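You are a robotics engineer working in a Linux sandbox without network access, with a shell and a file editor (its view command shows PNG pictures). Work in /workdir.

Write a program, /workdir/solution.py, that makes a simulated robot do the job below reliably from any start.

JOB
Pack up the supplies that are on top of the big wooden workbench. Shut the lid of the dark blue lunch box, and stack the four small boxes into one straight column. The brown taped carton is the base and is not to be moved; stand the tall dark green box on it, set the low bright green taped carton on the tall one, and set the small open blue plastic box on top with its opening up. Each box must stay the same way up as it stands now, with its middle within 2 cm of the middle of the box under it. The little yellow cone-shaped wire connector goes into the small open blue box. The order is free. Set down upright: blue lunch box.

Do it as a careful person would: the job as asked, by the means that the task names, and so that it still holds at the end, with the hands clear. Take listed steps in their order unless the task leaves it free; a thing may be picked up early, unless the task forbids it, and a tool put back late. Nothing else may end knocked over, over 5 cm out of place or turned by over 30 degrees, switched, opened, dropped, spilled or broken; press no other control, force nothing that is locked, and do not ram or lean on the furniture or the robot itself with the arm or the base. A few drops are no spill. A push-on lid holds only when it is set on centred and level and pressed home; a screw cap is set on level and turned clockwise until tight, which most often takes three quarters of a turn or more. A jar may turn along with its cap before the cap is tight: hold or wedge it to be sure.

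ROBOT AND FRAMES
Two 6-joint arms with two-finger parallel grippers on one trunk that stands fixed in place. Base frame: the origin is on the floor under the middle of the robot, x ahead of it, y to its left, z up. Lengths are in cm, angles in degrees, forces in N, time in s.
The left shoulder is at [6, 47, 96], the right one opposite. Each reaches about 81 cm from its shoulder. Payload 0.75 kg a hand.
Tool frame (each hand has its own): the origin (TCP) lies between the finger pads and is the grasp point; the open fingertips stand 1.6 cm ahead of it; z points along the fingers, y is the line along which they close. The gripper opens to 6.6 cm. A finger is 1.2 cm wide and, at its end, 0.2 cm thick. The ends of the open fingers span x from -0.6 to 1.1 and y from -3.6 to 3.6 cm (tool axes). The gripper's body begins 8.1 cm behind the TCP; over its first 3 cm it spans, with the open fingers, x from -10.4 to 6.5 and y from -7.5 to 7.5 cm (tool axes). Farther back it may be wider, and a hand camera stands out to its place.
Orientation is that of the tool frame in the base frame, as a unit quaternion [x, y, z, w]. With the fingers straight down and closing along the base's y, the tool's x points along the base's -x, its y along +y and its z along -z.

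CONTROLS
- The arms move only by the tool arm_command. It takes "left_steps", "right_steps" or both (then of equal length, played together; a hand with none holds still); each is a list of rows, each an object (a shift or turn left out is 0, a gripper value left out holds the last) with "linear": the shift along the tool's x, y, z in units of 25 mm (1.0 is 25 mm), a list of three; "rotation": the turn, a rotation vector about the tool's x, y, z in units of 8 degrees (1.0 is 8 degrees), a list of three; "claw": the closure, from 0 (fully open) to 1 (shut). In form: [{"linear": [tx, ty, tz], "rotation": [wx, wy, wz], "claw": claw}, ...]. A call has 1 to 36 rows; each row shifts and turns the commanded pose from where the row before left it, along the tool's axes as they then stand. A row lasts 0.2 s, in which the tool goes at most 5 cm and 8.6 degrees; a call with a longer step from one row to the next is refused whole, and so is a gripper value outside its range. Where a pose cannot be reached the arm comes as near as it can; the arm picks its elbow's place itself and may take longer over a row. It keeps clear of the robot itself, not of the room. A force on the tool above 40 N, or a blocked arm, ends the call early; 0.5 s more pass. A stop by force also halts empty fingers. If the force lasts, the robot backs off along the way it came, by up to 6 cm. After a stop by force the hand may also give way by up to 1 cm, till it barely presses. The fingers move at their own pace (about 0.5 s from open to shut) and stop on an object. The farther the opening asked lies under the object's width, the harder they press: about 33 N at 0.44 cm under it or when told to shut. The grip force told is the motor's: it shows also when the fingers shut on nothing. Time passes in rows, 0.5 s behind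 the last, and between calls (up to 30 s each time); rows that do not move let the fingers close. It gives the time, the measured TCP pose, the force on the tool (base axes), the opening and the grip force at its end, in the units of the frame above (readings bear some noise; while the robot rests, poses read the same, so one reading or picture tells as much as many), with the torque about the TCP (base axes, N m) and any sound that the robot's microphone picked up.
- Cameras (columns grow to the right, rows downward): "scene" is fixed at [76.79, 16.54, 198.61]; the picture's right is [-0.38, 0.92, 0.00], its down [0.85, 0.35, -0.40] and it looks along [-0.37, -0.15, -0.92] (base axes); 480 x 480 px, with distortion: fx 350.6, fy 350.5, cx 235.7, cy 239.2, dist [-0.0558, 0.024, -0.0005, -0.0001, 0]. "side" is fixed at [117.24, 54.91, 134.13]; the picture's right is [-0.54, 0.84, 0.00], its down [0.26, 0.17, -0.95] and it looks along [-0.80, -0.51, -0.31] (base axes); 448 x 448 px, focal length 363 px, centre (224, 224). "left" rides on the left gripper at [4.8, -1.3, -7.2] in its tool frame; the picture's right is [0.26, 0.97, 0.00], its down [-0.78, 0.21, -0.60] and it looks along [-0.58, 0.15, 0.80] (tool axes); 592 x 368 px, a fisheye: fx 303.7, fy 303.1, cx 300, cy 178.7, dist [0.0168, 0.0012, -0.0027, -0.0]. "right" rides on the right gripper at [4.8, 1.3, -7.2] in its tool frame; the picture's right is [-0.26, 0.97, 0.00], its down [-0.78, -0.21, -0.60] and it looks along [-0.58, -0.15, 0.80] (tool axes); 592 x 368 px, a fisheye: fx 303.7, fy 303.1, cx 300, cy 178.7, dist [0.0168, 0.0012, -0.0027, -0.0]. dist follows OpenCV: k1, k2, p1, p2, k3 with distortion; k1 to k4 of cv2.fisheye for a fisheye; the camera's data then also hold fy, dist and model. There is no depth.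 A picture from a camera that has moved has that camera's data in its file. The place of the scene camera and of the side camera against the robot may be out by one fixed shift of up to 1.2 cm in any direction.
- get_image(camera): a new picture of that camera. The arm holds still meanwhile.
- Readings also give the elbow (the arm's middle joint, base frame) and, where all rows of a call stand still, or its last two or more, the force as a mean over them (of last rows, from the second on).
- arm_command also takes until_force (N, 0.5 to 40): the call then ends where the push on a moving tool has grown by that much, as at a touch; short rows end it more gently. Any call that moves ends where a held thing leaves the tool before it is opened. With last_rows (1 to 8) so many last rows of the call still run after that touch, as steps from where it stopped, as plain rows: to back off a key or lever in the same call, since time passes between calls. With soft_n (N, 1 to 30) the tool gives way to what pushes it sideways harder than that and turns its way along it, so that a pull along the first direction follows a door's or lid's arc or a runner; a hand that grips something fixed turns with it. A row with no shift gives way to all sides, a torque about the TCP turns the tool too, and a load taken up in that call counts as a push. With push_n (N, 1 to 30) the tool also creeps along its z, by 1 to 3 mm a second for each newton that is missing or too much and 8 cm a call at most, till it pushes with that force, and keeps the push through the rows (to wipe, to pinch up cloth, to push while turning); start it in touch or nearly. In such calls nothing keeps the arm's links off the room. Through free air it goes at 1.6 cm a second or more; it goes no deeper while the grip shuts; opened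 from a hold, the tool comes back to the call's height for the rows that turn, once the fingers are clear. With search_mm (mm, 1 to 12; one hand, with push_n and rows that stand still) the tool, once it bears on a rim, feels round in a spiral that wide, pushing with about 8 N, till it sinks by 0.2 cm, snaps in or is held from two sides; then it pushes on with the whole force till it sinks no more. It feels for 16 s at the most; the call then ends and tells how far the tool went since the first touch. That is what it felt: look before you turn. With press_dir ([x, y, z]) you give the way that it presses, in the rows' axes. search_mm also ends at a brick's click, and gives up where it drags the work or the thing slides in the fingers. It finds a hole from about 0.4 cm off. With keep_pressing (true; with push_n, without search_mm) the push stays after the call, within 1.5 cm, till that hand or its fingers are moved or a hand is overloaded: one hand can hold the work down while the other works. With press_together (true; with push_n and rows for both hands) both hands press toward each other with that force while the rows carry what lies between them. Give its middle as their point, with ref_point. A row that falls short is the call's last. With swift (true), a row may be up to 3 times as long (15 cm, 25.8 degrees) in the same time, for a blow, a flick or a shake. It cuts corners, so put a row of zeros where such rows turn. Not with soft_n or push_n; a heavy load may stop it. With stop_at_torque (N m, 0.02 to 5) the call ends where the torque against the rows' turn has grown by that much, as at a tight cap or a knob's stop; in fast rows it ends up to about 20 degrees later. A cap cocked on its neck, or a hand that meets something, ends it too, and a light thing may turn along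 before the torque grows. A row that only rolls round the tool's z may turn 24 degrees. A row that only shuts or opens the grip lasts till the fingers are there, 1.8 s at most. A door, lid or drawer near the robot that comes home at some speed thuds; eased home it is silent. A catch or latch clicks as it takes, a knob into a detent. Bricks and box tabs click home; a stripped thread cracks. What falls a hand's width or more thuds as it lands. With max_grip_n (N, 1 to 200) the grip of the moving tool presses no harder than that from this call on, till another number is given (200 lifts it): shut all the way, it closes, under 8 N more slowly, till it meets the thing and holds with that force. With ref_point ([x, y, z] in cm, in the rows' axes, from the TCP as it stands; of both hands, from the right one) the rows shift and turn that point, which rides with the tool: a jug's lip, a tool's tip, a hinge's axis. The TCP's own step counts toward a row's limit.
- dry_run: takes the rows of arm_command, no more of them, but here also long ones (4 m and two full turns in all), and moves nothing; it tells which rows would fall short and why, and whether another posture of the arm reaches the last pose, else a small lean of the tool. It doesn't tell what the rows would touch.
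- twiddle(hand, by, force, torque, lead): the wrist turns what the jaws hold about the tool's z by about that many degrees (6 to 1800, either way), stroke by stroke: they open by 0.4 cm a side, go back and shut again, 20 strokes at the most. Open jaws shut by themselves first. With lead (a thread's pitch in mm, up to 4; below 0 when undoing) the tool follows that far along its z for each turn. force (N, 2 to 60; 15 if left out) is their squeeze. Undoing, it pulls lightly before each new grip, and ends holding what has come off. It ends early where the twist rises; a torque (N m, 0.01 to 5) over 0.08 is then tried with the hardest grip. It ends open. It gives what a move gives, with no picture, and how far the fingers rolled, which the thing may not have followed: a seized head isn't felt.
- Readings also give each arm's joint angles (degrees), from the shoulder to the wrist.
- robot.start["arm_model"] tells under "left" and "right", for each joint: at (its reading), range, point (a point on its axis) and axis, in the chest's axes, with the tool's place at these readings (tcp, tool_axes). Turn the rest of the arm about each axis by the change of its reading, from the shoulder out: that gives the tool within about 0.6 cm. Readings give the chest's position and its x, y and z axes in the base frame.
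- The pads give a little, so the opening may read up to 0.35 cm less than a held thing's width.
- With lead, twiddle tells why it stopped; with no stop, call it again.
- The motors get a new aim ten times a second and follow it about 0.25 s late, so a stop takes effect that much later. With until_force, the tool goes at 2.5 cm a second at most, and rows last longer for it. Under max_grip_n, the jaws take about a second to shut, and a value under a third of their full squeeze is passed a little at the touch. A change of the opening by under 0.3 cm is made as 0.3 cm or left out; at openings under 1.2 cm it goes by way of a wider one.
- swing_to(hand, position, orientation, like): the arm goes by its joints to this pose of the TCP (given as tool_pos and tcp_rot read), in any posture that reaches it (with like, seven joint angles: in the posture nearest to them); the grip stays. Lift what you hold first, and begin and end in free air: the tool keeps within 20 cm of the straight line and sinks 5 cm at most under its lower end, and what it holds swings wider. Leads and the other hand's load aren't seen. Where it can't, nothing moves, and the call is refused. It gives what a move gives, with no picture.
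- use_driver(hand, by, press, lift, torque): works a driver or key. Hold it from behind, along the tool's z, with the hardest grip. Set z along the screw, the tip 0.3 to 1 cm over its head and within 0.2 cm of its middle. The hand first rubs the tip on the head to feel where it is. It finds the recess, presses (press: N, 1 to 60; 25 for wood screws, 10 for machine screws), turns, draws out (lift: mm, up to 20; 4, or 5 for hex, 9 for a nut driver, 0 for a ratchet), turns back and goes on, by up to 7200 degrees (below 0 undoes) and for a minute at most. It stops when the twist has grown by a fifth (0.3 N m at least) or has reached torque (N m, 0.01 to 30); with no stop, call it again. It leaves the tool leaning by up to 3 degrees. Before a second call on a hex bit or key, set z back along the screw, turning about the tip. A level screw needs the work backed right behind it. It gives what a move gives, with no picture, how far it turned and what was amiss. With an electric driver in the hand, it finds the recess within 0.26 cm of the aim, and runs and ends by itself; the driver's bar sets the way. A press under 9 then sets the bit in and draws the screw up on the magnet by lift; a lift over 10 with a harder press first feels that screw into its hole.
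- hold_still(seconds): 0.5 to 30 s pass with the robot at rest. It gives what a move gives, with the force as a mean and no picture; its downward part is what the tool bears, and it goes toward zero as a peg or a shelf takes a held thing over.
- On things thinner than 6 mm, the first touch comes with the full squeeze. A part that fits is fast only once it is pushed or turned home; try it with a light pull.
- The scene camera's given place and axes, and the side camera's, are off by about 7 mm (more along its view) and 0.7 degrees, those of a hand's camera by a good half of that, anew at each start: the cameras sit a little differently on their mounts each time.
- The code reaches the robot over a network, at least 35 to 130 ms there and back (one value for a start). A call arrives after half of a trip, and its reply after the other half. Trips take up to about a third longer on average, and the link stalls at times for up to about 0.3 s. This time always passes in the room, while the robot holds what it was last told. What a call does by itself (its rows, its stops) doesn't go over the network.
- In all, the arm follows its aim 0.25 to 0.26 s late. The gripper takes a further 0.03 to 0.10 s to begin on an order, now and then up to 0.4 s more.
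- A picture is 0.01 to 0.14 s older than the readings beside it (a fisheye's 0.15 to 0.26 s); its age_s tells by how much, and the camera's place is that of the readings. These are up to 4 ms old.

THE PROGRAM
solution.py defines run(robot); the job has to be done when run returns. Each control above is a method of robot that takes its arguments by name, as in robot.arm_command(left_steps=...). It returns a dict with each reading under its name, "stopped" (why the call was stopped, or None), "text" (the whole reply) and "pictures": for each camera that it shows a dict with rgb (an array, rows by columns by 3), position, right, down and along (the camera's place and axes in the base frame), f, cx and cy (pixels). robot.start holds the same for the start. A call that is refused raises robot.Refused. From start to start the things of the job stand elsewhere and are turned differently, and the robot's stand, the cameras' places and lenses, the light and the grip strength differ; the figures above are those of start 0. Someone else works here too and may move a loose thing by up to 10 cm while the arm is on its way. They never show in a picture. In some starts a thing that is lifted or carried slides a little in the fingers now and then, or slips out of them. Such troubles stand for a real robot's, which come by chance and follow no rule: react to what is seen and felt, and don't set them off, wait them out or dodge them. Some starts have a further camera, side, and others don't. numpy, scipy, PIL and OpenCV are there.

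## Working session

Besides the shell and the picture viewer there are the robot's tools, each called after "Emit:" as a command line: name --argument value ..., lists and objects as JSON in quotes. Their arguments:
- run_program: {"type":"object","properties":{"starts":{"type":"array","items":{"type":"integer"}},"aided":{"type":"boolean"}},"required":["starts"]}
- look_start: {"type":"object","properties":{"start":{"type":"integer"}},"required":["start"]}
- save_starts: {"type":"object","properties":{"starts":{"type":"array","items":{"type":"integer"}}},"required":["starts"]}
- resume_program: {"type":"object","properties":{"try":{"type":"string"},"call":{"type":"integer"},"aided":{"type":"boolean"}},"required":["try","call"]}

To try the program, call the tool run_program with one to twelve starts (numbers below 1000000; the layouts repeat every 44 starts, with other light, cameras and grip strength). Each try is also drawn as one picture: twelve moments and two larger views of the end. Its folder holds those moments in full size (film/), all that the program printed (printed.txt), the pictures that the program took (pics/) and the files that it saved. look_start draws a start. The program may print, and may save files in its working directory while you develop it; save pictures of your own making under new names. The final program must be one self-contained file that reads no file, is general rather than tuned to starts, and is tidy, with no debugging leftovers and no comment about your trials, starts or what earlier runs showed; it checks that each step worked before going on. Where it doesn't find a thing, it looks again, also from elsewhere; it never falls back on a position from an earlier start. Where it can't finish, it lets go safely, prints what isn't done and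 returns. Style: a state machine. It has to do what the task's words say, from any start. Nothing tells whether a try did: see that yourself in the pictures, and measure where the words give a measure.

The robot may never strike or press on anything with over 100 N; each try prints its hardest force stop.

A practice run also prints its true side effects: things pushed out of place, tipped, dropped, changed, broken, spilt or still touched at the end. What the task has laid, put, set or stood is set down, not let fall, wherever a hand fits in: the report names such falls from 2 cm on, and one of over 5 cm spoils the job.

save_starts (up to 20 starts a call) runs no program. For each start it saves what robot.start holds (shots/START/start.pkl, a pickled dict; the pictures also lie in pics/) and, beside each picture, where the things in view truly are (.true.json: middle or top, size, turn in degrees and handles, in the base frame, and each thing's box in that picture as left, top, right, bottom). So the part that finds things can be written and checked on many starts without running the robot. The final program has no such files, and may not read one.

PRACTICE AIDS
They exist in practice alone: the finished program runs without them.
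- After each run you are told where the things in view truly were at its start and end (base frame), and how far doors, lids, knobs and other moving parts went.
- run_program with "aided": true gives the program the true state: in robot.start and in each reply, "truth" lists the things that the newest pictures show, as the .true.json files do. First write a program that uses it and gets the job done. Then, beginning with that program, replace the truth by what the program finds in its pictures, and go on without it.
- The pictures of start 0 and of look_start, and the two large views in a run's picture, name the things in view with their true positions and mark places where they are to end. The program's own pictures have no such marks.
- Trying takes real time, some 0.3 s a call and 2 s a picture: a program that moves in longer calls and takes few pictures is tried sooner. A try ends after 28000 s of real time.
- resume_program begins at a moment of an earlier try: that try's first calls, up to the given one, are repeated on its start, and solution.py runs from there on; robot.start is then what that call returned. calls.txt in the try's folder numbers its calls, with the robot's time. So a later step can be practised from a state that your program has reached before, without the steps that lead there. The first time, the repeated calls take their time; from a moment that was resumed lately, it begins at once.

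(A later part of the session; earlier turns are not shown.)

```bash
cd /workdir/dev; cat parts/55_eyes.py parts/60_plan.py
```

```text
def sound(fit):
    return fit.shown > 0.15 and fit.fill > 0.5 and fit.outline > 0.45 and fit.fill * fit.outline > 0.3


def quality(fit):
    return fit.fill * fit.outline


class Eyes:
    """Takes the pictures and keeps the world in step with them."""

    def __init__(self, robot, world):
        self.robot, self.world = robot, world
        self.calibrated = set()

    def picture(self, camera):
        return View(self.robot.get_image(camera=camera)["pictures"][camera])

    def arm_balls(self, *arms):
        """What arms hide: their balls, grown to close the gaps between them."""
        return np.concatenate([arm.balls_at(arm.joints) for arm in arms]) + [0, 0, 0, 1.0]

    def hand_view(self, arm):
        """A picture by the hand's camera, with the fingers masked."""
        view = self.picture(arm.side)
        if arm not in self.calibrated and arm.load is None:
            self.calibrate(arm, view)
        view.pose = arm.pose @ arm.mount
        corners = hand_balls(arm.opening)[:24, :3].reshape(6, 2, 2, 3)
        inner = corners * [1, 0, 1] + np.sign(corners) * Y * arm.opening / 2
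        pixels = view.pixels(carry(inverse(arm.mount), np.concatenate([corners, inner], 1).reshape(-1, 3)))
        pixels = pixels.reshape(6, 4, 2, 2).astype(np.int32)
        for step, side in itertools.product(range(5), range(2)):
            cv2.fillConvexPoly(view.open, cv2.convexHull(np.vstack(pixels[step:step + 2, :, side])), 0)
        view.open = cv2.erode(view.open, np.ones((11, 11)))
        return view

    def calibrate(self, arm, view):
        """Find how the hand's camera sits on its mount from where it shows the fingertips."""
        view.pose = arm.mount
        for attempt in range(10):
            fit = Fit(view, fingertips(arm.opening), np.eye(4), np.zeros(6),
                      np.diag([0.35, 0.35, 0.35, 0.3, 0.3, 0.3]), arm.mount[:3, 3])
            fit.state = RANDOM.normal(size=6) * min(attempt, 1)
            if fit.polish((14, 10, 6, 4, 3, 3)).outline > 0.9:
                arm.mount = fit.camera
                self.calibrated.add(arm)
                return

    @staticmethod
    def blobs(view, thing, count=3):
        """The places on the bench where a patch of the thing's colour and size shows best."""
        places = grid(*[np.arange(*ends, 0.5) for ends in WORK_AREA], [BENCH + thing.size[2] * 0.7])
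        points = carry(inverse(view.pose), places)
        width = thing.size[:2].mean()
        blur = width * view.focal[0] / np.percentile(norm(points), 25) / 4
        match = view.matches[thing.paints].max(0) * view.open
        peaks = cv2.GaussianBlur(match, (0, 0), blur) - cv2.GaussianBlur(match, (0, 0), 2.5 * blur)
        scores = view.sample(peaks, view.pixels(points).reshape(-1, 4, 2)).ravel()
        while count and scores.max() > 0.08:
            best = places[scores.argmax()]
            yield np.r_[best[:2], BENCH + thing.size[2] / 2]
            scores[norm(places - best) < 0.7 * width + 1] = 0
            count -= 1

    def find(self, view, thing, balls):
        """Search the whole bench for a thing; the fit, or None."""
        spread = 0.12 * thing.size[:2].mean() + 0.2
        for place in self.blobs(view, thing):
            fit = max((Fit(view, thing.shape, pose_of(place, turn(2, yaw)), [spread, spread, 0, 0, 0, 20],
                           blocks=self.world.blocks(thing), balls=balls).search(8, 120).polish((3, 2, 2))
                       for yaw in (0, 60, -60)), key=quality)
            if sound(fit) and fit.shown > 0.4:
                return fit
        return None

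    def survey(self, view, balls):
        """Bring the places of the things on the bench up to date; the things that are missing."""
        missing = []
        for thing in self.world.standing():
            if thing in self.world.column and len(self.world.column) > 1:
                continue
            if thing.pose is not None:
                fit = Fit(view, thing.shape, thing.pose, [0.7, 0.7, 0, 0, 0, 5],
                          blocks=self.world.blocks(thing), balls=balls).judge()
                if fit.shown < 0.5:
                    continue
                if sound(fit.search(8, 120).polish((3, 2, 2))):
                    thing.pose = fit.pose
                    continue
            fit = self.find(view, thing, balls)
            if fit:
                thing.pose = fit.pose
            else:
                missing.append(thing)
        return missing

    def sight(self, arm, thing, view=None, doubt=(0.1, 0.1, 0, 0, 0, 1)):
        """Fit a thing in the hand camera's picture and learn from it where the hand truly is."""
        view = view or self.hand_view(arm)
        camera_doubt = arm.camera_doubt()
        fit = Fit(view, thing.shape, thing.pose, doubt, camera_doubt, arm.pose[:3, 3],
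                  self.world.blocks(thing), self.arm_balls(self.world.other(arm))).solve()
        if not sound(fit) or norm(fit.state) > 5.5:
            return None
        thing.pose, view.pose = fit.pose, fit.camera
        arm.correct(fit.camera @ inverse(arm.mount), camera_doubt @ fit.covariance[-6:, -6:] @ camera_doubt.T)
        return fit


# ---------------------------------------------------------------------------------- planning

def gaps(balls, blocks):
    """The least distance of each set of balls from the blocks."""
    gap = np.full(balls.shape[:-2], 50.0)
    for pose, size in blocks:
        out = np.abs((balls[..., :3] - pose[:3, 3]) @ pose[:3, :3]) - size / 2
        distances = norm(np.maximum(out, 0)) + np.minimum(out.max(-1), 0) - balls[..., 3]
        gap = np.minimum(gap, distances.min(-1))
    return gap


def heights(balls):
    return (balls[..., 2] - balls[..., 3]).min(-1) - BENCH


def strain(joints):
    """The cost of postures that are stretched, folded or near the wrist's dead point."""
    elbow, wrist = joints[..., 2], np.abs(joints[..., 4])
    cost = (4 * ramp(elbow, 60, 28) ** 2 + 3 * ramp(elbow, 135, 165) ** 2
            + 0.5 * ramp(wrist, 14, 4) + 0.5 * ramp(wrist, 70, 120))
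    return np.where(allowed(joints), cost, np.inf)


def posture_costs(arm, poses, blocks, opening=WIDE_OPEN, room=2.5, least=0.25):
    """The cost of putting the tool at each of these poses: `room` around it is ample."""
    joints = arm.joints_at(poses)
    costs = strain(joints)
    reached = np.isfinite(costs)
    balls = arm.balls_at(joints[reached], opening)
    gap = np.minimum(gaps(balls, blocks), heights(balls) + np.minimum(1.5 * heights(balls), 1.2))
    costs[reached] += np.where(gap > least, 4 * ramp(gap, room, least) ** 2, np.inf)
    return costs


def pitched(yaw, pitch):
    """The tool's axes when it points along yaw, dipped by pitch, with its camera underneath."""
    return turn(2, yaw) @ turn(1, 90 + np.asarray(pitch))


def backed(poses, distance):
    return poses @ pose_of(-np.multiply.outer(distance, Z))


@dataclass
class Grasps:
    """Ways to grip a thing: the tool's poses in the thing's frame, how far back along its fingers
    the hand is clear of the thing, and their costs."""
    poses: np.ndarray
    gates: np.ndarray
    costs: np.ndarray
    opening: float

    def __getitem__(self, index):
        return Grasps(self.poses[index], self.gates[index], self.costs[index], self.opening)

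    def access(self, arm, places, blocks):
        """Per place of the thing and per grasp, the cost of going in, lifting and backing out."""
        tools = places[..., None, :, :] @ self.poses
        costs = np.array([posture_costs(arm, poses, blocks, self.opening) for poses in
                          (tools, shifted(tools, 2 * Z), backed(tools, self.gates / 2),
                           backed(tools, self.gates + 1))])
        return costs.max(0) + 0.3 * costs.mean(0)


def box_grasps(box, off_centre_cost):
    """Grips across the box's width near its top, from its near end or from above."""
    length, _, height = box.size
    depths = (2.5, 4) if height > 10 else (1.5, 2.8) if height > 5 else (1.1, 1.7)
    pitch, back, depth = grid(np.r_[12:40:4, 40:91:10], np.linspace(0, length / 2 - 0.9, 4), depths).T
    poses = pose_of(np.c_[-back, 0 * back, height / 2 - depth], pitched(0, pitch))
    slope = np.radians(pitch)
    gates = 1.8 + np.minimum((length / 2 - back + 1.8) / (np.cos(slope) + 1e-6), (depth + 1.8) / np.sin(slope))
    costs = off_centre_cost * (back / 3) ** 2 + 0.2 * (depth == depths[0])
    body = carry_balls(poses, hand_balls(WIDE_OPEN)[24:])
    return Grasps(poses, gates, costs, WIDE_OPEN)[gaps(body, [(np.eye(4), box.size)]) > 1]


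def connector_grasps():
    """Grips from any side, with the fingertips just above the bench."""
    yaw, pitch = grid(np.arange(0, 360, 15), np.arange(40, 91, 10)).T
    poses = pose_of(axes=pitched(yaw, pitch))
    poses = shifted(poses, -carry(poses, np.array([[0.3, 0, 0.9]]))[:, 0] - 0.1 * Z)
    costs = 0.6 * np.sin(np.radians(yaw)) ** 2 + 0.01 * np.abs(pitch - 70)
    return Grasps(poses, np.full(len(yaw), 5.0), costs, 4.0)


@dataclass
class Transfer:
    """One arm takes a thing with one grasp to a place, on the column or on the bench."""
    arm: Arm
    thing: Thing
    grasp: Grasps
    place: np.ndarray = None
    support: Thing = None


class Planner:
    """Chooses arms, grips, viewpoints and paths."""

    def __init__(self, world):
        self.world = world

    def fetch_connector(self):
        connector, grasps = self.world.connector, connector_grasps()
        blocks = self.world.obstacles(connector)
        options = [(grasps.access(arm, connector.pose, blocks) + grasps.costs + self.drop(arm)[1], arm)
                   for arm in self.world.arms]
        costs, arm = min(options, key=lambda option: option[0].min())
        if np.isinf(costs.min()):
            raise Trouble("no arm can take the wire connector to the open box")
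        return Transfer(arm, connector, grasps[costs.argmin()])

    def drop(self, arm):
        """The tool's pose, in the open box's frame, with the fingertips deep in it; and its cost."""
        box = self.world.open_box
        away = heading(box.middle - arm.shoulder) - heading(box.pose[:3, 0])
        way, tilt, roll, along, depth = grid(wrap(away, 180) * np.array([0, 0.5, 1]) + away - wrap(away, 180),
                                             np.arange(0, 46, 7.5), [-90, 0, 90], np.arange(-1, 3.1, 1),
                                             np.arange(1.5, 5.6, 0.5)).T
        axes = pitched(way, 90 - tilt) @ turn(2, roll + wrap(way, 180))
        tips = turn(2, way - wrap(way, 180))[..., 0] * along[:, None] + np.outer(box.size[2] / 2 - depth, Z)
        poses = pose_of(tips - axes @ [0.3, 0, 1.6], axes)
        fingers = hand_balls(2.6)[:24, :3].reshape(6, 4, 3)
        fingers = np.linspace(fingers[0], fingers[-1], 26).reshape(-1, 3)
        points = carry(poses, fingers)
        room = np.maximum((box.size[:2] / 2 - 0.27 - np.abs(points[..., :2])).min(-1),
                          points[..., 2] - box.size[2] / 2).min(-1)
        costs = np.where(room > 0.3, 2 * ramp(room, 0.9, 0.3) + 1.2 * np.maximum(4.8 - depth, 0), np.inf)
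        fits = np.isfinite(costs)
        blocks = self.world.obstacles(box, self.world.connector)
        costs[fits] += 0.5 * np.max([posture_costs(arm, backed(box.pose @ poses[fits], back), blocks, 2.6)
                                     for back in (0, depth[fits] + 2.5)], axis=0)
        return poses[costs.argmin()], costs.min()

    def free_spots(self, box):
        """Poses on the bench among the things of the job, in every heading, and their costs."""
        reach = np.concatenate([thing.corners() for thing in self.world.standing()])
        x, y, yaw = np.moveaxis(np.stack(np.meshgrid(
            np.arange(reach[:, 0].min() + 4, CLUTTER_X - 6, 2.5), np.arange(-30, 31, 3.0),
            np.arange(0, 360, 15.0), indexing="ij"), -1), -1, 0).reshape(3, -1, 24)
        spots = pose_of(np.stack([x, y, np.full_like(x, BENCH + box.size[2] / 2)], -1), turn(2, yaw))
        balls = carry_balls(spots, box.balls()[box.balls()[:, 2] < 0.01 - box.size[2] / 2] + [0, 0, 1, 0])
        gap = gaps(balls, self.world.obstacles(box))
        inside = balls[..., 0].min(-1) > reach[:, 0].min() - 0.5
        return spots, np.where(inside & (gap > 2), 2 * ramp(gap, 5, 2), np.inf)

    def stack(self, box, support):
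        """The next transfer that brings a box on to its support, directly or by way of the bench."""
        world, blocks = self.world, self.world.obstacles(box)
        grasps = box_grasps(box, 0.4 if box is world.open_box else 1.2)
        ends = box.pose @ pose_of(axes=turn(2, [0, 180]))
        yaws = np.arange(0, 360, 7.5)
        places = pose_of(support.middle + Z * (support.size[2] + box.size[2]) / 2,
                         turn(2, heading(support.pose[:3, 0]) + yaws))
        askew = 0.5 * np.abs(np.sin(np.radians(yaws)))[:, None]
        take = {arm: grasps.access(arm, ends, blocks) + grasps.costs for arm in world.arms}
        put = {arm: grasps.access(arm, places, blocks) + askew for arm in world.arms}
        options = []
        for arm in world.arms:
            costs = take[arm].min(0) + put[arm].min(0)
            best = costs.argmin()
            options.append((costs[best], arm, best, places[put[arm][:, best].argmin()], support))
        if min(option[0] for option in options) > DETOUR_COST:
            spots, spot_costs = self.free_spots(box)
            free = np.isfinite(spot_costs)

            def by_spot(arm, costs):
                chosen = np.flatnonzero(costs < min(costs.min() + 2, np.inf))
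                chosen = chosen[np.argsort(costs[chosen])[:30]]
                table = np.full(free.shape + (len(costs),), np.inf)
                table[free[..., None] & np.isin(np.arange(len(costs)), chosen)] = (
                    grasps[np.sort(chosen)].access(arm, spots[free], blocks) + costs[np.sort(chosen)]).ravel()
                return table

            onward = np.min([by_spot(arm, put[arm].min(0) + grasps.costs).min(-1) for arm in world.arms], 0)
            onward = np.minimum(onward, np.roll(onward, 12, 1)) + spot_costs + DETOUR_COST
            for arm in world.arms:
                costs = by_spot(arm, take[arm].min(0)) + onward[..., None]
                *spot, best = np.unravel_index(costs.argmin(), costs.shape)
                options.append((costs.min(), arm, best, spots[tuple(spot)], None))
        self.options = options
        cost, arm, best, place, support = min(options, key=lambda option: option[0])
        if np.isinf(cost):
            raise Trouble(f"no arm can take the {box.name} to the column")
        box.pose = ends[take[arm][:, best].argmin()]
        return Transfer(arm, box, grasps[best], place, support)


DETOUR_COST = 2.5
```

```bash
cd /workdir/dev; cat parts/65_route.py parts/70_skills.py dbg.py x1.py x2.py
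```

```text
def levelled(arm, path):
    """The path with its wrist joints bent so that the load stays upright between the ends."""
    def tilts(joints):
        return (arm.pose_at(joints) @ arm.grip)[..., :2, 2]

    wanted = np.linspace(tilts(path[0]), tilts(path[-1]), len(path))
    path = path.copy()
    for _ in range(4):
        misses = wanted - tilts(path)
        slopes = (tilts(path[:, None] + 0.01 * np.eye(6)[3:]) - tilts(path)[:, None]) / 0.01
        square = np.swapaxes(slopes, 1, 2) @ slopes + 2e-5 * np.eye(2)
        path[:, 3:] += np.clip((slopes @ np.linalg.solve(square, misses[..., None]))[..., 0], -15, 15)
    upright = norm(wanted - tilts(path)).max() < 0.15 and np.abs(np.diff(path, axis=0)).max() < 9
    return path if upright else None


class Router:
    """Finds a path of joints for one arm, clear of the things, the bench and the other arm."""

    def __init__(self, world, arm, room):
        self.arm, self.room = arm, room
        self.blocks = world.obstacles() + world.other(arm).blocks()
        self.load = None if arm.load is None else carry_balls(arm.grip, arm.load.balls())
        self.upright = arm.load in world.boxes

    def clearances(self, joints):
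        balls = self.arm.balls_at(joints)
        if self.load is not None:
            balls = np.concatenate([balls, carry_balls(self.arm.pose_at(joints), self.load)], -2)
        return np.minimum(gaps(balls, self.blocks), heights(balls))

    def through(self, *stops):
        """The path through these joints, or None if it comes too near something."""
        path = [stops[0][None]]
        for start, end in zip(stops[:-1], stops[1:]):
            path.append(np.linspace(start, end, int(np.abs(end - start).max() / 2) + 2)[1:])
        path = np.concatenate(path)
        path = levelled(self.arm, path) if self.upright else path
        if path is None or not allowed(path[len(path) // 8 + 1:]).all():
            return None
        gone = np.r_[0, np.cumsum(norm(np.diff(self.arm.pose_at(path)[:, :3, 3], axis=0)))]
        clearances = self.clearances(path)
        needed = np.minimum(clearances[0] + 0.12 * gone, clearances[-1] + 0.12 * (gone[-1] - gone)) - 0.3
        return path if (clearances > np.minimum(needed, self.room)).all() else None

    def stops_near(self, joints):
        """Postures a little above and behind one, the nearest first."""
        pose = self.arm.pose_at(joints)
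        inward = (self.arm.shoulder - pose[:3, 3]) * [1, 1, 0]
        moves = [up * Z + back * way for up in (0, 5, 11, 19, 28) for back in (0, 6, 14, 24)
                 for way in (-pose[:3, 2], inward / norm(inward)) if up or back]
        stops = nearest_wrist(self.arm.joints_at(shifted(pose, np.array(sorted(moves, key=norm)))), joints)
        stops = stops[allowed(stops) & (stops[:, 2] > min(joints[2], 42))]
        return [stop for stop in stops if self.clearances(stop) > self.room]

    def route(self, goal):
        start = self.arm.joints
        path = self.through(start, goal)
        if path is not None:
            return path
        firsts = [stop for stop in self.stops_near(start) if self.through(start, stop) is not None]
        lasts = [stop for stop in self.stops_near(goal) if self.through(stop, goal) is not None]
        ways = [[stop] for stop in firsts + lasts] + list(itertools.product(firsts, lasts))
        ways.sort(key=lambda way: norm(np.diff([start, *way, goal], axis=0)[:, :3]).sum())
        ways = ways[:60] + ways[60::max(len(ways) // 120, 1)]
        if not self.upright:
            ways += [[first, self.arm.home, last] for first in firsts[::4] for last in lasts[::4]]
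        for way in ways:
            path = self.through(start, *way, goal)
            if path is not None:
                return path
        return None


def nearest_wrist(joints, like):
    """Of the wrist's two postures, the one nearer to `like` that leaves room to move."""
    other = flipped(joints)
    nearer = (norm(other - like) < norm(joints - like)) & (np.abs(other[..., [3, 5]]).max(-1) < 130)
    return np.where((nearer & allowed(other))[..., None], other, joints)


def viewpoints(world, arm, sights, distance, elevation, room, facing=None):
    """Poses from which the hand's camera sees the things at the given poses, the best first.

    `distance`, `elevation` and the heading `facing` are what is liked, not what must be.
    """
    points = np.concatenate([thing.corners(pose) * 0.8 + pose[:3, 3] * 0.2 for thing, pose in sights])
    target = (points.min(0) + points.max(0)) / 2
    radial = heading(target - arm.shoulder)
    yaw, slope, far, above = grid(radial + np.arange(-48, 49, 12), np.arange(-5, 76, 8),
                                  distance * np.array([0.8, 1, 1.2, 1.5, 1.9]), [0, 8, 18]).T
    spread = np.degrees(np.arctan(np.ptp(points[:, 2]) * 0.62 / far))
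    angle = np.radians(np.maximum(spread + 9, 15) + above)
    axes = pitched(yaw, slope + np.degrees(angle))
    ray = np.c_[-np.sin(angle), -0.13 * np.sign(arm.mount[1, 3]) * np.sin(angle), np.cos(angle)]
    poses = pose_of(target - (axes @ (arm.mount[:3, 3] + ray * far[:, None])[..., None])[..., 0], axes)
    other = world.other(arm)
    costs = posture_costs(arm, poses, world.obstacles() + other.blocks() + [
        (pose, thing.size) for thing, pose in sights], room=room * 1.5, least=room)
    costs += 3 * np.abs(np.log(far / distance)) + np.abs(slope - elevation) / 25 + above / 40
    costs += np.abs(wrap(yaw - (radial if facing is None else facing))) / 60
    best = np.argsort(costs)[:150]
    best = best[np.isfinite(costs[best])]
    blocks, balls = world.blocks(*[thing for thing, _ in sights]), other.balls_at(other.joints)
    hidden = [hidden_behind((poses[index] @ arm.mount)[:3, 3], points, blocks, balls).mean() for index in best]
    return poses[best[np.argsort(costs[best] + 6 * np.array(hidden))]]


# ------------------------------------------------------------------------------------ skills

class Skills:
    """The single acts that the job is made of. Each checks itself and raises Trouble if it fails."""

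    def __init__(self, world, eyes):
        self.world, self.eyes = world, eyes

    def travel(self, arm, goals, room=3.5):
        """Go to the first of these postures that a clear path leads to."""
        for share in (1, 0.5):
            router = Router(self.world, arm, room * share)
            for goal in goals:
                path = router.route(goal) if allowed(goal) else None
                if path is not None:
                    arm.follow(path, 3.0 if arm.load else 4.0)
                    return
        raise Trouble(f"no clear way for the {arm.side} arm")

    def go(self, arm, poses, room=3.5):
        joints = arm.joints_at(np.reshape(poses, (-1, 4, 4)))
        self.travel(arm, [*nearest_wrist(joints, arm.joints), joints[0]] if len(joints) else [], room)

    def park(self, arm):
        if np.abs(arm.joints - arm.home).max() > 3:
            self.travel(arm, [arm.home])

    def inspect(self, arm, thing, distance=24, elevation=35, room=3.0, facing=None):
        """Go and look at a thing from near by, and from elsewhere if that fails."""
        poses = viewpoints(self.world, arm, [(thing, thing.pose)], distance, elevation, room, facing)
        for _ in range(2):
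            self.go(arm, poses[:4], room + 0.5)
            if self.eyes.sight(arm, thing):
                return
            poses = poses[norm(poses[:, :3, 3] - arm.pose[:3, 3]) > 6]
        raise Trouble(f"the {thing.name} is not where it was")

    def pick(self, transfer):
        arm, thing, grasp = transfer.arm, transfer.thing, transfer.grasp
        self.park(self.world.other(arm))
        arm.set_opening(WIDE_OPEN)
        self.inspect(arm, thing, facing=heading((thing.pose @ grasp.poses)[:3, 2]))
        self.go(arm, backed(thing.pose @ grasp.poses, grasp.gates + 1.2))
        arm.set_opening(grasp.opening)
        for attempt in range(7):
            if not self.eyes.sight(arm, thing):
                raise Trouble(f"the {thing.name} does not show between the fingers")
            gate = backed(thing.pose @ grasp.poses, grasp.gates)
            off = (inverse(gate) @ arm.pose)[:3, 3]
            if attempt and abs(off[1]) < 0.1 + 0.02 * attempt and abs(off[0]) < 0.4:
                break
            arm.slide(gate, within=0.1)
        else:
            raise Trouble(f"the fingers do not line up with the {thing.name}")
        arm.slide(thing.pose @ grasp.poses, pace=1.0)
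        arm.set_opening(0, max_grip_n=thing.squeeze)
        width = thing.size[1]
        if not width - 0.8 < arm.opening < max(width + 0.3, 2.6):
            self.let_go(arm, grasp.gates)
            raise Trouble(f"the fingers missed the {thing.name}")
        arm.load, arm.grip = thing, inverse(arm.pose) @ thing.pose
        arm.grip = inverse(pose_of(inverse(arm.grip)[:3, 3] * [1, 0, 1], grasp.poses[:3, :3]))
        arm.slide(shifted(arm.pose, 2.5 * Z), pace=0.8, within=1)

    def let_go(self, arm, gate, opening=WIDE_OPEN):
        if arm.load:
            arm.load.pose = arm.pose @ arm.grip
        arm.load = None
        arm.set_opening(opening)
        arm.slide(backed(arm.pose, gate + 1), pace=1.0, within=1.5)

    def watch(self, watcher, arm, reference):
        """Measure with the other hand's camera where the load is, and correct what is believed."""
        view = self.eyes.hand_view(watcher)
        if not self.eyes.sight(watcher, reference, view, doubt=np.zeros(6)):
            return False
        fit = Fit(view, arm.load.shape, arm.pose @ arm.grip, [0.9, 0.9, 0.9, 4, 4, 4],
                  blocks=self.world.blocks(), balls=self.eyes.arm_balls(arm)).solve()
        if not sound(fit):
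            return False
        hand = arm.pose
        arm.error[6:] += (fit.pose @ inverse(arm.grip))[:3, 3] - hand[:3, 3]
        arm.grip = inverse(arm.pose) @ fit.pose
        return True

    def place(self, transfer):
        arm, box, place = transfer.arm, transfer.thing, transfer.place
        watcher = self.world.other(arm)
        reference = transfer.support or self.world.base
        inward = (arm.shoulder - place[:3, 3]) * [1, 1, 0]
        self.go(arm, shifted(place, 4 * Z + 4 * inward / norm(inward)) @ inverse(arm.grip))
        poses = viewpoints(self.world, watcher, [(box, place), (reference, reference.pose),
                                                 (box, arm.pose @ arm.grip)], 30, 20, 4)
        self.go(watcher, poses[:4])
        for height in (1.8, 1.8, 1.2, -0.2, -0.2, -0.2):
            if not self.watch(watcher, arm, reference):
                raise Trouble(f"the {box.name} is not to be seen in the hand")
            off = (arm.pose @ arm.grip)[:3, 3] - place[:3, 3]
            if off[2] < 0.25:
                break
            arm.slide(shifted(place, height * Z) @ inverse(arm.grip), pace=0.8, within=0.2, touching=height < 0)
        self.let_go(arm, transfer.grasp.gates)
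        box.pose = pose_of(np.r_[box.middle[:2], place[2, 3]], turn(2, heading(box.pose[:3, 0])))
        if transfer.support:
            self.world.column.append(box)
        self.eyes.sight(watcher, box)




# ---- debug tail
import pickle, time, traceback
np.set_printoptions(linewidth=200, suppress=True, precision=2)
NAMES = {'brown carton': 'box of cabinet screws', 'tall dark green box': 'screw box', 'bright green carton': 'box of brads',
         'open blue box': 'wall box', 'wire connector': 'wire connector', 'lunch box': 'lunch box'}
LOG = open('log.txt', 'w')
def log(*a): print(*a, file=LOG, flush=True)
class Proxy:
    def __init__(s, robot): s.r = robot; s.start = robot.start; s.Refused = robot.Refused; s.n = 0; s.calls = [('start', {}, robot.start)]; s.truth = {}; s.seen(robot.start); s.pic = 0
    def seen(s, o):
        for t in o.get('truth', []) or []:
            if t['centre'][0] < 78 or t['name'] != 'wire connector': s.truth[t['name']] = t
    def __getattr__(s, n):
        def f(**k):
            o = getattr(s.r, n)(**k); s.n += 1; s.seen(o)
            if n != 'get_image':
                h = k.get('hand') or ('left' if 'left_steps' in k else 'right')
                extra = [l for l in o['text'].split('\n') if not l.startswith(('left_', 'right_', 'chest', 'time_s', 'left joints', 'right joints', 'truth'))]
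                log('  #%d t%.0f %s %s' % (s.n, o['time_s'], h[0], len(k.get(h + '_steps', [])) or n), np.array(o[h + '_tool_pos']), 'q', np.delete(o[h + '_joint angles'], 2).round().astype(int),
                    'F', np.round(o[h + '_ft_force']).astype(int), 'w', o[h + '_gripper_width'], o[h + '_finger_force'], {a: b for a, b in k.items() if n == 'arm_command' and 'steps' not in a} or '', o['stopped'] or '', str(extra)[:300] if extra else '')
            else: s.pic += 1; log('  #%d pic %s' % (s.n, k['camera']))
            return o
        return f
FITS = []
def drawfit(im, f, col=(255, 0, 255)):
    rel = f.relative(f.state); eye = inverse(rel)[:3, 3]
    for e in f.shape.edges:
        m, h = e.middle, e.half
        if max((eye - m) @ a for a in e.faces) > 0:
            uv = f.view.pixels(carry(rel, m + np.linspace(-1, 1, 9)[:, None] * h))
            if np.abs(uv).max() < 3000: cv2.polylines(im, [(uv * 8).astype(np.int32)], False, col, 1, cv2.LINE_AA, 3)
def instrument(P):
    import copy
    def wrapm(cls, name, after=None, before=None):
        old = getattr(cls, name)
        def new(self, *a, **k):
            if before: before(self, *a, **k)
            r = old(self, *a, **k)
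            if after: after(self, r, *a, **k)
            return r
        setattr(cls, name, new)
    def init_after(f, r, *a, **k): f.made = (P.n, f.view.pose.copy(), f.view.open.copy() if f.view.fisheye else None)
    wrapm(Fit, '__init__', init_after)
    def polish_after(f, r, *a, **k):
        if not f.view.fisheye or len(f.shape.edges) == 6 and f.outline <= .9: return
        im = getattr(f.view, 'im', None)
        if im is None: im = f.view.im = (f.view.rgb * (0.7 + 0.3 * f.view.open[..., None])).astype(np.uint8); f.view.k = 0
        drawfit(im, f, (255, 0, 255) if sound(f) else (255, 0, 0)); f.view.k += 1
        txt = '#%d f%.2f s%.2f o%.2f x%.1f' % (P.n, f.fill, f.shown, f.outline, norm(f.state))
        cv2.putText(im, txt, (3, 368 - 16 * f.view.k + 10), 0, 0.5, (0, 0, 0), 3); cv2.putText(im, txt, (3, 368 - 16 * f.view.k + 10), 0, 0.5, (255, 255, 0), 1)
        cv2.imwrite('fit%03d.jpg' % P.n, im[..., ::-1])
        log('    fit', f.shape.size, txt, 'pose', f.pose[:3, 3], 'yaw%.1f lean%.1f' % (heading(f.pose[:3, 0]), lean(f.pose)), 'cam', (f.state @ f.doubt.T)[6:])
        if DUMP: pickle.dump(dict(rgb=f.view.rgb.astype(np.uint8), view={k: getattr(f.view, k) for k in ('focal', 'centre', 'fisheye', 'distortion')}, pose=f.made[1], open=f.made[2] > .5, size=f.shape.size, guess=f.guess, doubt=f.doubt, pivot=f.pivot, blocks=f.blocks, balls=f.balls, state=f.state), open('fit%03d_%d.pkl' % (P.n, f.view.k), 'wb'))
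    wrapm(Fit, 'polish', lambda f, r, *a: len(f.shape.edges) == 6 and polish_after(f, r)); wrapm(Fit, 'solve', lambda f, r: polish_after(r, r))
    def follow_after(arm, r, path, *a, **k): log('    follow miss', between(arm.pose_at(path[-1]), arm.pose), 'dq', arm.joints - path[-1], 'moved', (path[-1] - path[0]).round(1))
    wrapm(Arm, 'follow', follow_after)
    def tr(name):
        t = P.truth.get(NAMES[name]); return '' if not t else 'truth %s yaw %s tilt %s' % (t['centre'], t.get('yaw'), t.get('tilt'))
    def survey_after(e, r, *a, **k):
        for t in e.world.standing(): log('    survey', t.name, None if t.pose is None else (t.middle, round(float(heading(t.pose[:3, 0])))), tr(t.name))
        log('    missing', [t.name for t in r])
    wrapm(Eyes, 'survey', survey_after)
    wrapm(Eyes, 'sight', lambda e, r, arm, thing, *a, **k: log('    sight', arm.side, thing.name, 'OK' if r else 'FAIL', 'err', arm.error, 'rel', (inverse(thing.pose) @ arm.pose)[:3, 3], tr(thing.name)))
    def tdesc(s, t): log('==', t.arm.side, t.thing.name, 'pitch %.0f' % np.degrees(np.arcsin(-t.grasp.poses[2, 2])), t.grasp.poses[:3, 3], 'gate %.1f' % t.grasp.gates, None if t.place is None else (t.place[:3, 3], round(float(heading(t.place[:3, 0])))), t.support and t.support.name)
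    wrapm(Skills, 'pick', before=tdesc); wrapm(Skills, 'place', before=lambda s, t: log('== place'))
    wrapm(Skills, 'watch', lambda s, r, w, arm, ref, *a, **k: log('    watch', r, 'load', (arm.pose @ arm.grip)[:3, 3], 'grip', inverse(arm.grip)[:3, 3], 'lean %.1f' % lean(arm.pose @ arm.grip), 'shift', arm.error[6:], tr(arm.load.name)))
    return wrapm
DUMP = True
def run(robot):
    P=Proxy(robot); instrument(P)
    try:
        w=World(P); eyes=Eyes(P,w); sk=Skills(w,eyes); pl=Planner(w)
        for a in w.arms: a.swing(a.home)
        eyes.survey(eyes.picture('scene'),eyes.arm_balls(*w.arms))
        for a,t in zip(w.arms,(w.open_box,w.tall_box)):
            sk.inspect(a,t,distance=36,elevation=45,room=7); sk.park(a)
        w.stowed=True
        for b in w.boxes[1:]:
            while b not in w.column:
                t=pl.stack(b,w.column[-1]); sk.pick(t); sk.place(t)
                for a in (t.arm,w.other(t.arm)): sk.park(a)
                eyes.survey(eyes.picture('scene'),eyes.arm_balls(*w.arms))
    except Exception: log(traceback.format_exc()); print(traceback.format_exc()[-600:])
def run(robot):
    P=Proxy(robot); instrument(P); D=[]
    def tests(a,tag,pitch):
        for q2,q4 in((0,100),(10,70),(25,56),(30,46)):
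            for d2,d4 in((-4,-4),(3,3),(-1.5,3),(2,-3),(-2,0),(0,3)):
                if (d2,d4)==(-4,-4):
                    g=np.array([20.*a.outward*0,q2,q4,0,90+pitch-q2-q4,0]); mid=g.copy(); mid[1]=min(g[1],a.joints[1])-4; mid[2]=min(g[2],a.joints[2]); mid[4]=90+pitch-mid[1]-mid[2]
                    try:
                        for e in(mid,g): a.follow(np.linspace(a.joints,e,12),3.0)
                    except Stopped: pass
                try:
                    a.follow(np.linspace(a.joints,a.joints+[0,d2,d4,0,-d2-d4,0],5),1.0); r=a.send([{'linear':[0,0,0]}]*4)
                    D.append((tag,d2,d4,a.joints.copy(),a.aim.copy(),r[a.side+'_ft_force'],r[a.side+'_moment']))
                except Stopped: pass
        pickle.dump(D,open('D.pkl','wb'))
        for e in([0,-10,46,0,54+pitch,0],[0,-10,90,0,10+pitch,0]):
            try: a.follow(np.linspace(a.joints,e,12),3.0)
            except Stopped: pass
    try:
        w=World(P); eyes=Eyes(P,w); sk=Skills(w,eyes); pl=Planner(w)
        for a in w.arms: a.swing(a.home)
        eyes.survey(eyes.picture('scene'),eyes.arm_balls(*w.arms))
        for a,t in zip(w.arms,(w.open_box,w.tall_box)):
            sk.inspect(a,t,distance=36,elevation=45,room=7); sk.park(a)
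        w.stowed=True; a=w.arms[1]
        sk.travel(a,[np.array([0,-10,90,0,22,0.])]); tests(a,'empty',12)
        t=pl.stack(w.tall_box,w.base); sk.pick(t); a=t.arm; pitch=np.degrees(np.arcsin(-t.grasp.poses[2,2]))
        sk.travel(a,[np.array([0,-15,80,0,25+pitch,0.])]); tests(a,'tall',pitch)
        sk.place(t)
    except Exception: log(traceback.format_exc()); print(traceback.format_exc()[-600:])
```

```bash
cd /workdir/runs/011_start27; ls; tail -60 log.txt; cat printed.txt | tail -20
```

```text
D.pkl
calls.txt
film
film.png
fit005.jpg
fit005_1.pkl
fit008.jpg
fit008_1.pkl
fit071.jpg
fit071_1.pkl
fit071_2.pkl
fit074.jpg
fit074_1.pkl
fit078.jpg
fit078_1.pkl
fit143.jpg
fit143_1.pkl
fit143_2.pkl
fit143_3.pkl
fit146.jpg
fit146_1.pkl
log.txt
pics
printed.txt
solution.py
    follow miss [ 0.05  0.02  0.28  0.17 -0.59  0.07] dq [-0.03 -0.   -0.16  0.27 -0.43 -0.1 ] moved [ 0. -2.  0.  0.  2.  0.]
  #122 t245 r 4 [ 71.33 -46.82 121.49] q [ 0 23 53  0 33  0] F [18  0 -2] w 5.87 22.9   
  #123 t246 r 6 [ 71.63 -46.83 120.01] q [ 0 23 56  0 30  0] F [31  1  9] w 5.87 22.9   
    follow miss [-0.02 -0.01  0.06  0.01 -0.04  0.03] dq [-0.02 -0.05 -0.01  0.11  0.01 -0.11] moved [ 0.  0.  3.  0. -3.  0.]
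  #124 t248 r 4 [ 71.61 -46.84 120.  ] q [ 0 23 57  0 30  0] F [29  2  8] w 5.87 22.7   
  #125 t250 r 7 [ 67.42 -47.02 128.12] q [ 0 19 46  0 45  0] F [  2   0 -14] w 5.87 22.7   
    follow miss [ 0.02 -0.02 -0.15  0.28  0.14 -0.21] dq [ 0.02 -0.04  0.28 -0.16 -0.09  0.46] moved [ -0.1  -4.  -10.7  -0.3  15.3   0. ]
  #126 t252 r 8 [ 74.12 -47.02 119.33] q [ 0 30 46  0 34  0] F [-30   0 -16] w 5.87 22.3   
    follow miss [ 0.02 -0.02 -0.07 -0.1   0.26 -0.13] dq [ 0.04  0.19 -0.36 -0.34  0.44  0.24] moved [ -0.   11.1  -0.3   0.2 -10.9  -0.5]
  #127 t255 r 13 [ 71.17 -47.   124.56] q [ 0 26 42  0 42 -1] F [ -1   1 -14] w 5.87 22.4   
    follow miss [ 0.    0.04 -0.11 -0.21  0.18  0.47] dq [-0.12  0.01  0.08  0.71  0.08 -0.92] moved [ 0. -4. -4.  0.  8.  0.]
  #128 t256 r 4 [ 71.12 -46.98 124.7 ] q [ 0 26 42  0 43 -1] F [  2   0 -12] w 5.87 22.5   
  #129 t259 r 12 [ 73.44 -47.13 120.93] q [ 0 29 44  0 37  0] F [8 0 6] w 5.87 22.8   
    follow miss [ 0.04 -0.14  0.2  -0.   -0.33 -0.35] dq [-0.03  0.08 -0.32 -0.51 -0.09  0.52] moved [ 0.  3.  3.  0. -6.  0.]
  #130 t261 r 4 [ 73.45 -47.13 120.86] q [ 0 29 44  0 37  0] F [6 0 5] w 5.87 22.9   
  #131 t263 r 8 [ 73.12 -47.12 120.49] q [ 0 28 47  0 35  0] F [36 -1 11] w 5.87 22.9   
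    follow miss [ 0.07  0.01 -0.13 -0.1  -0.05 -0.14] dq [ 0.08  0.09  0.14 -0.42 -0.27  0.33] moved [ 0.  -1.5  3.   0.  -1.5  0. ]
  #132 t264 r 4 [ 73.1 -47.1 120.5] q [ 0 28 47  0 35  0] F [35 -1 10] w 5.87 23.4   
  #133 t266 r 8 [ 73.64 -46.97 120.54] q [ 0 30 45  0 36  0] F [-32  -1 -20] w 5.87 23.1   
    follow miss [-0.14  0.13  0.22  0.2  -0.11  0.23] dq [ 0.04 -0.33  0.19  0.42  0.03 -0.22] moved [ 0.  2. -3.  0.  1.  0.]
  #134 t268 r 4 [ 73.65 -46.97 120.57] q [ 0 30 44  0 36  0] F [-29   0 -18] w 5.87 23.2   
  #135 t270 r 9 [ 72.5  -46.97 122.85] q [ 0 28 44  0 38  0] F [17  1 -2] w 5.87 22.8   
    follow miss [-0.03 -0.    0.59  0.01 -0.56 -0.04] dq [ 0.01  0.14 -1.06 -0.07  0.36  0.07] moved [ 0. -2.  0.  0.  2.  0.]
  #136 t271 r 4 [ 72.47 -46.98 122.92] q [ 0 28 43  0 38  0] F [18  1 -2] w 5.87 22.9   
  #137 t273 r 5 [ 72.89 -46.97 121.63] q [ 0 28 46  0 35  0] F [37  0 12] w 5.87 22.9   
    follow miss [-0.05  0.01  0.21  0.08 -0.21  0.02] dq [-0.01 -0.1  -0.1   0.09 -0.   -0.01] moved [ 0.  0.  3.  0. -3.  0.]
  #138 t274 r 4 [ 72.87 -46.97 121.64] q [ 0 28 46  0 35  0] F [33  1 11] w 5.87 22.6   
  #139 t278 r 16 [ 42.36 -47.3  145.1 ] q [ -1 -10  45   0  74   0] F [6 1 0] w 5.87 22.9   
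    follow miss [-0.77 -0.3   1.08  0.1  -1.85 -0.31] dq [-0.68 -0.59 -0.95  0.39 -0.31 -0.13] moved [ -0.  -37.4  -0.5  -0.1  38.9   0.2]
  #140 t282 r 16 [ 54.98 -47.14 124.83] q [  0 -10  90   1  30  -1] F [ 0 -2  4] w 5.87 23.1   
    follow miss [-0.06 -0.14 -0.13 -0.22  0.05  0.14] dq [-0.3  -0.13  0.35  0.66 -0.16 -0.92] moved [  0.7   0.6  45.   -0.4 -43.7   0.1]
== place
  #141 t287 r 25 [ 47.28  -4.95 111.08] q [ 36  14  88  69  32 -78] F [-15 -11  -8] w 5.87 22.4   
    follow miss [-0.11 -0.2   0.04 -0.68 -0.34 -0.33] dq [ 0.12 -0.56  0.39 -1.38 -0.45  0.87] moved [ 35.9  24.1  -3.1  70.1   3.2 -78.4]
  #142 t292 l 19 [ 33.53  12.22 109.21] q [52 -7 99 -1 51  3] F [2 1 7] w 6.6 0.0   
    follow miss [-0.01 -0.12 -0.19  0.3  -0.02 -0.01] dq [-0.25  0.29 -0.04  0.39 -0.03 -0.32] moved [-62.1  18.1  14.2   0.8 -49.3  -2.3]
  #143 pic left
    fit [2.6 6.6 2.8] #143 f1.00 s1.00 o0.95 x4.7 pose [0. 0. 0.] yaw0.0 lean0.0 cam [-0.94  0.08  1.32  0.06  0.14 -0.14]
    fit [11.  7.  6.] #143 f0.64 s1.00 o0.69 x2.5 pose [50.19 -2.37 93.  ] yaw69.1 lean0.0 cam [-1.55  0.75  0.4   0.12 -1.03 -2.05]
    sight left brown carton OK err [-0.54  0.02  0.26  0.89 -0.31  1.28  0.26 -0.23 -0.03] rel [ 7.41 20.52 16.04] truth [50.0, -2.0, 93.0] yaw -110.0 tilt 0
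    fit [ 8.5  6.  15. ] #143 f0.97 s0.85 o0.93 x1.9 pose [ 47.86  -5.69 106.58] yaw70.3 lean5.0 cam [0. 0. 0. 0. 0. 0.]
    watch True load [ 47.86  -5.69 106.58] grip [-0.07  0.    3.36] lean 5.0 shift [ 0.68 -1.26 -1.23] truth [47.3, -4.8, 106.8] yaw 69.0 tilt 4
  #144 t297 r 18 [ 49.56  -1.4  109.59] q [ 38  22  74  53  33 -62] F [-18 -14  -9] w 5.87 22.3   
    follow miss [-0.11 -0.08 -0.23 -0.44  0.04  0.15] dq [ 0.02 -0.12  0.38 -0.29  0.11 -0.05] moved [  2.7   8.7 -13.3 -16.4   0.4  17. ]
  #145 t299 r 4 [ 49.63  -1.37 109.78] q [ 38  22  74  52  33 -61] F [-18 -14  -9] w 5.87 22.7   
    follow miss [-0.04 -0.05 -0.05 -0.14 -0.11  0.27] dq [-0.08 -0.05  0.11  0.17  0.21 -0.45] moved [ 0.   0.2 -0.7 -0.7  0.1  1.1]
  #146 pic left
    fit [11.  7.  6.] #146 f0.51 s1.00 o0.46 x0.7 pose [50.19 -2.37 93.  ] yaw69.1 lean0.0 cam [-0.16  0.15 -0.03  0.18  0.08 -0.31]
    sight left brown carton FAIL err [-0.54  0.02  0.26  0.89 -0.31  1.28  0.26 -0.23 -0.03] rel [ 7.41 20.52 16.04] truth [50.0, -2.0, 93.0] yaw -110.0 tilt 0
    watch False load [ 50.16  -2.42 105.25] grip [-0.07  0.    3.36] lean 0.2 shift [ 0.68 -1.26 -1.23] truth [49.5, -1.6, 105.3] yaw 68.0 tilt 1
Traceback (most recent call last):
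  File "solution.py", line 1482, in run
    sk.place(t)
    ~~~~~~~~^^^
  File "solution.py", line 1423, in new
    r = old(self, *a, **k)
  File "solution.py", line 1372, in place
    raise Trouble(f"the {box.name} is not to be seen in the hand")
<run_path>.Trouble: the tall dark green box is not to be seen in the hand

Traceback (most recent call last):
  File "solution.py", line 1482, in run
    sk.place(t)
    ~~~~~~~~^^^
  File "solution.py", line 1423, in new
    r = old(self, *a, **k)
  File "solution.py", line 1372, in place
    raise Trouble(f"the {box.name} is not to be seen in the hand")
<run_path>.Trouble: the tall dark green box is not to be seen in the hand
```

```bash
cd /workdir/runs/011_start27; cat ../../dev/pm.py; python3 ../../dev/pm.py /workdir/dev/a.png 2 fit143.jpg fit146.jpg $(ls pics/*left*.png | tail -2); ls pics | head -40
```

```text
import sys,glob,cv2,numpy as np,os
out=sys.argv[1]; n=int(sys.argv[2]); fs=sys.argv[3:]
ims=[]
for f in fs:
    im=cv2.imread(f); cv2.putText(im,os.path.basename(f)[:-4],(5,18),0,0.55,(0,0,255),2); ims.append(im)
H=max(i.shape[0] for i in ims);W=max(i.shape[1] for i in ims)
ims=[cv2.copyMakeBorder(i,0,H-i.shape[0],0,W-i.shape[1],0) for i in ims]
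while len(ims)%n: ims.append(ims[0]*0)
cv2.imwrite(out,np.vstack([np.hstack(ims[i:i+n]) for i in range(0,len(ims),n)]))
000_left.json
000_left.png
000_right.json
000_right.png
000_scene.json
000_scene.png
000_side.json
000_side.png
003_scene.json
003_scene.png
005_left.json
005_left.png
009_right.json
009_right.png
092_right.json
092_right.png
095_right.json
095_right.png
100_right.json
100_right.png
176_left.json
176_left.png
180_left.json
180_left.png
```

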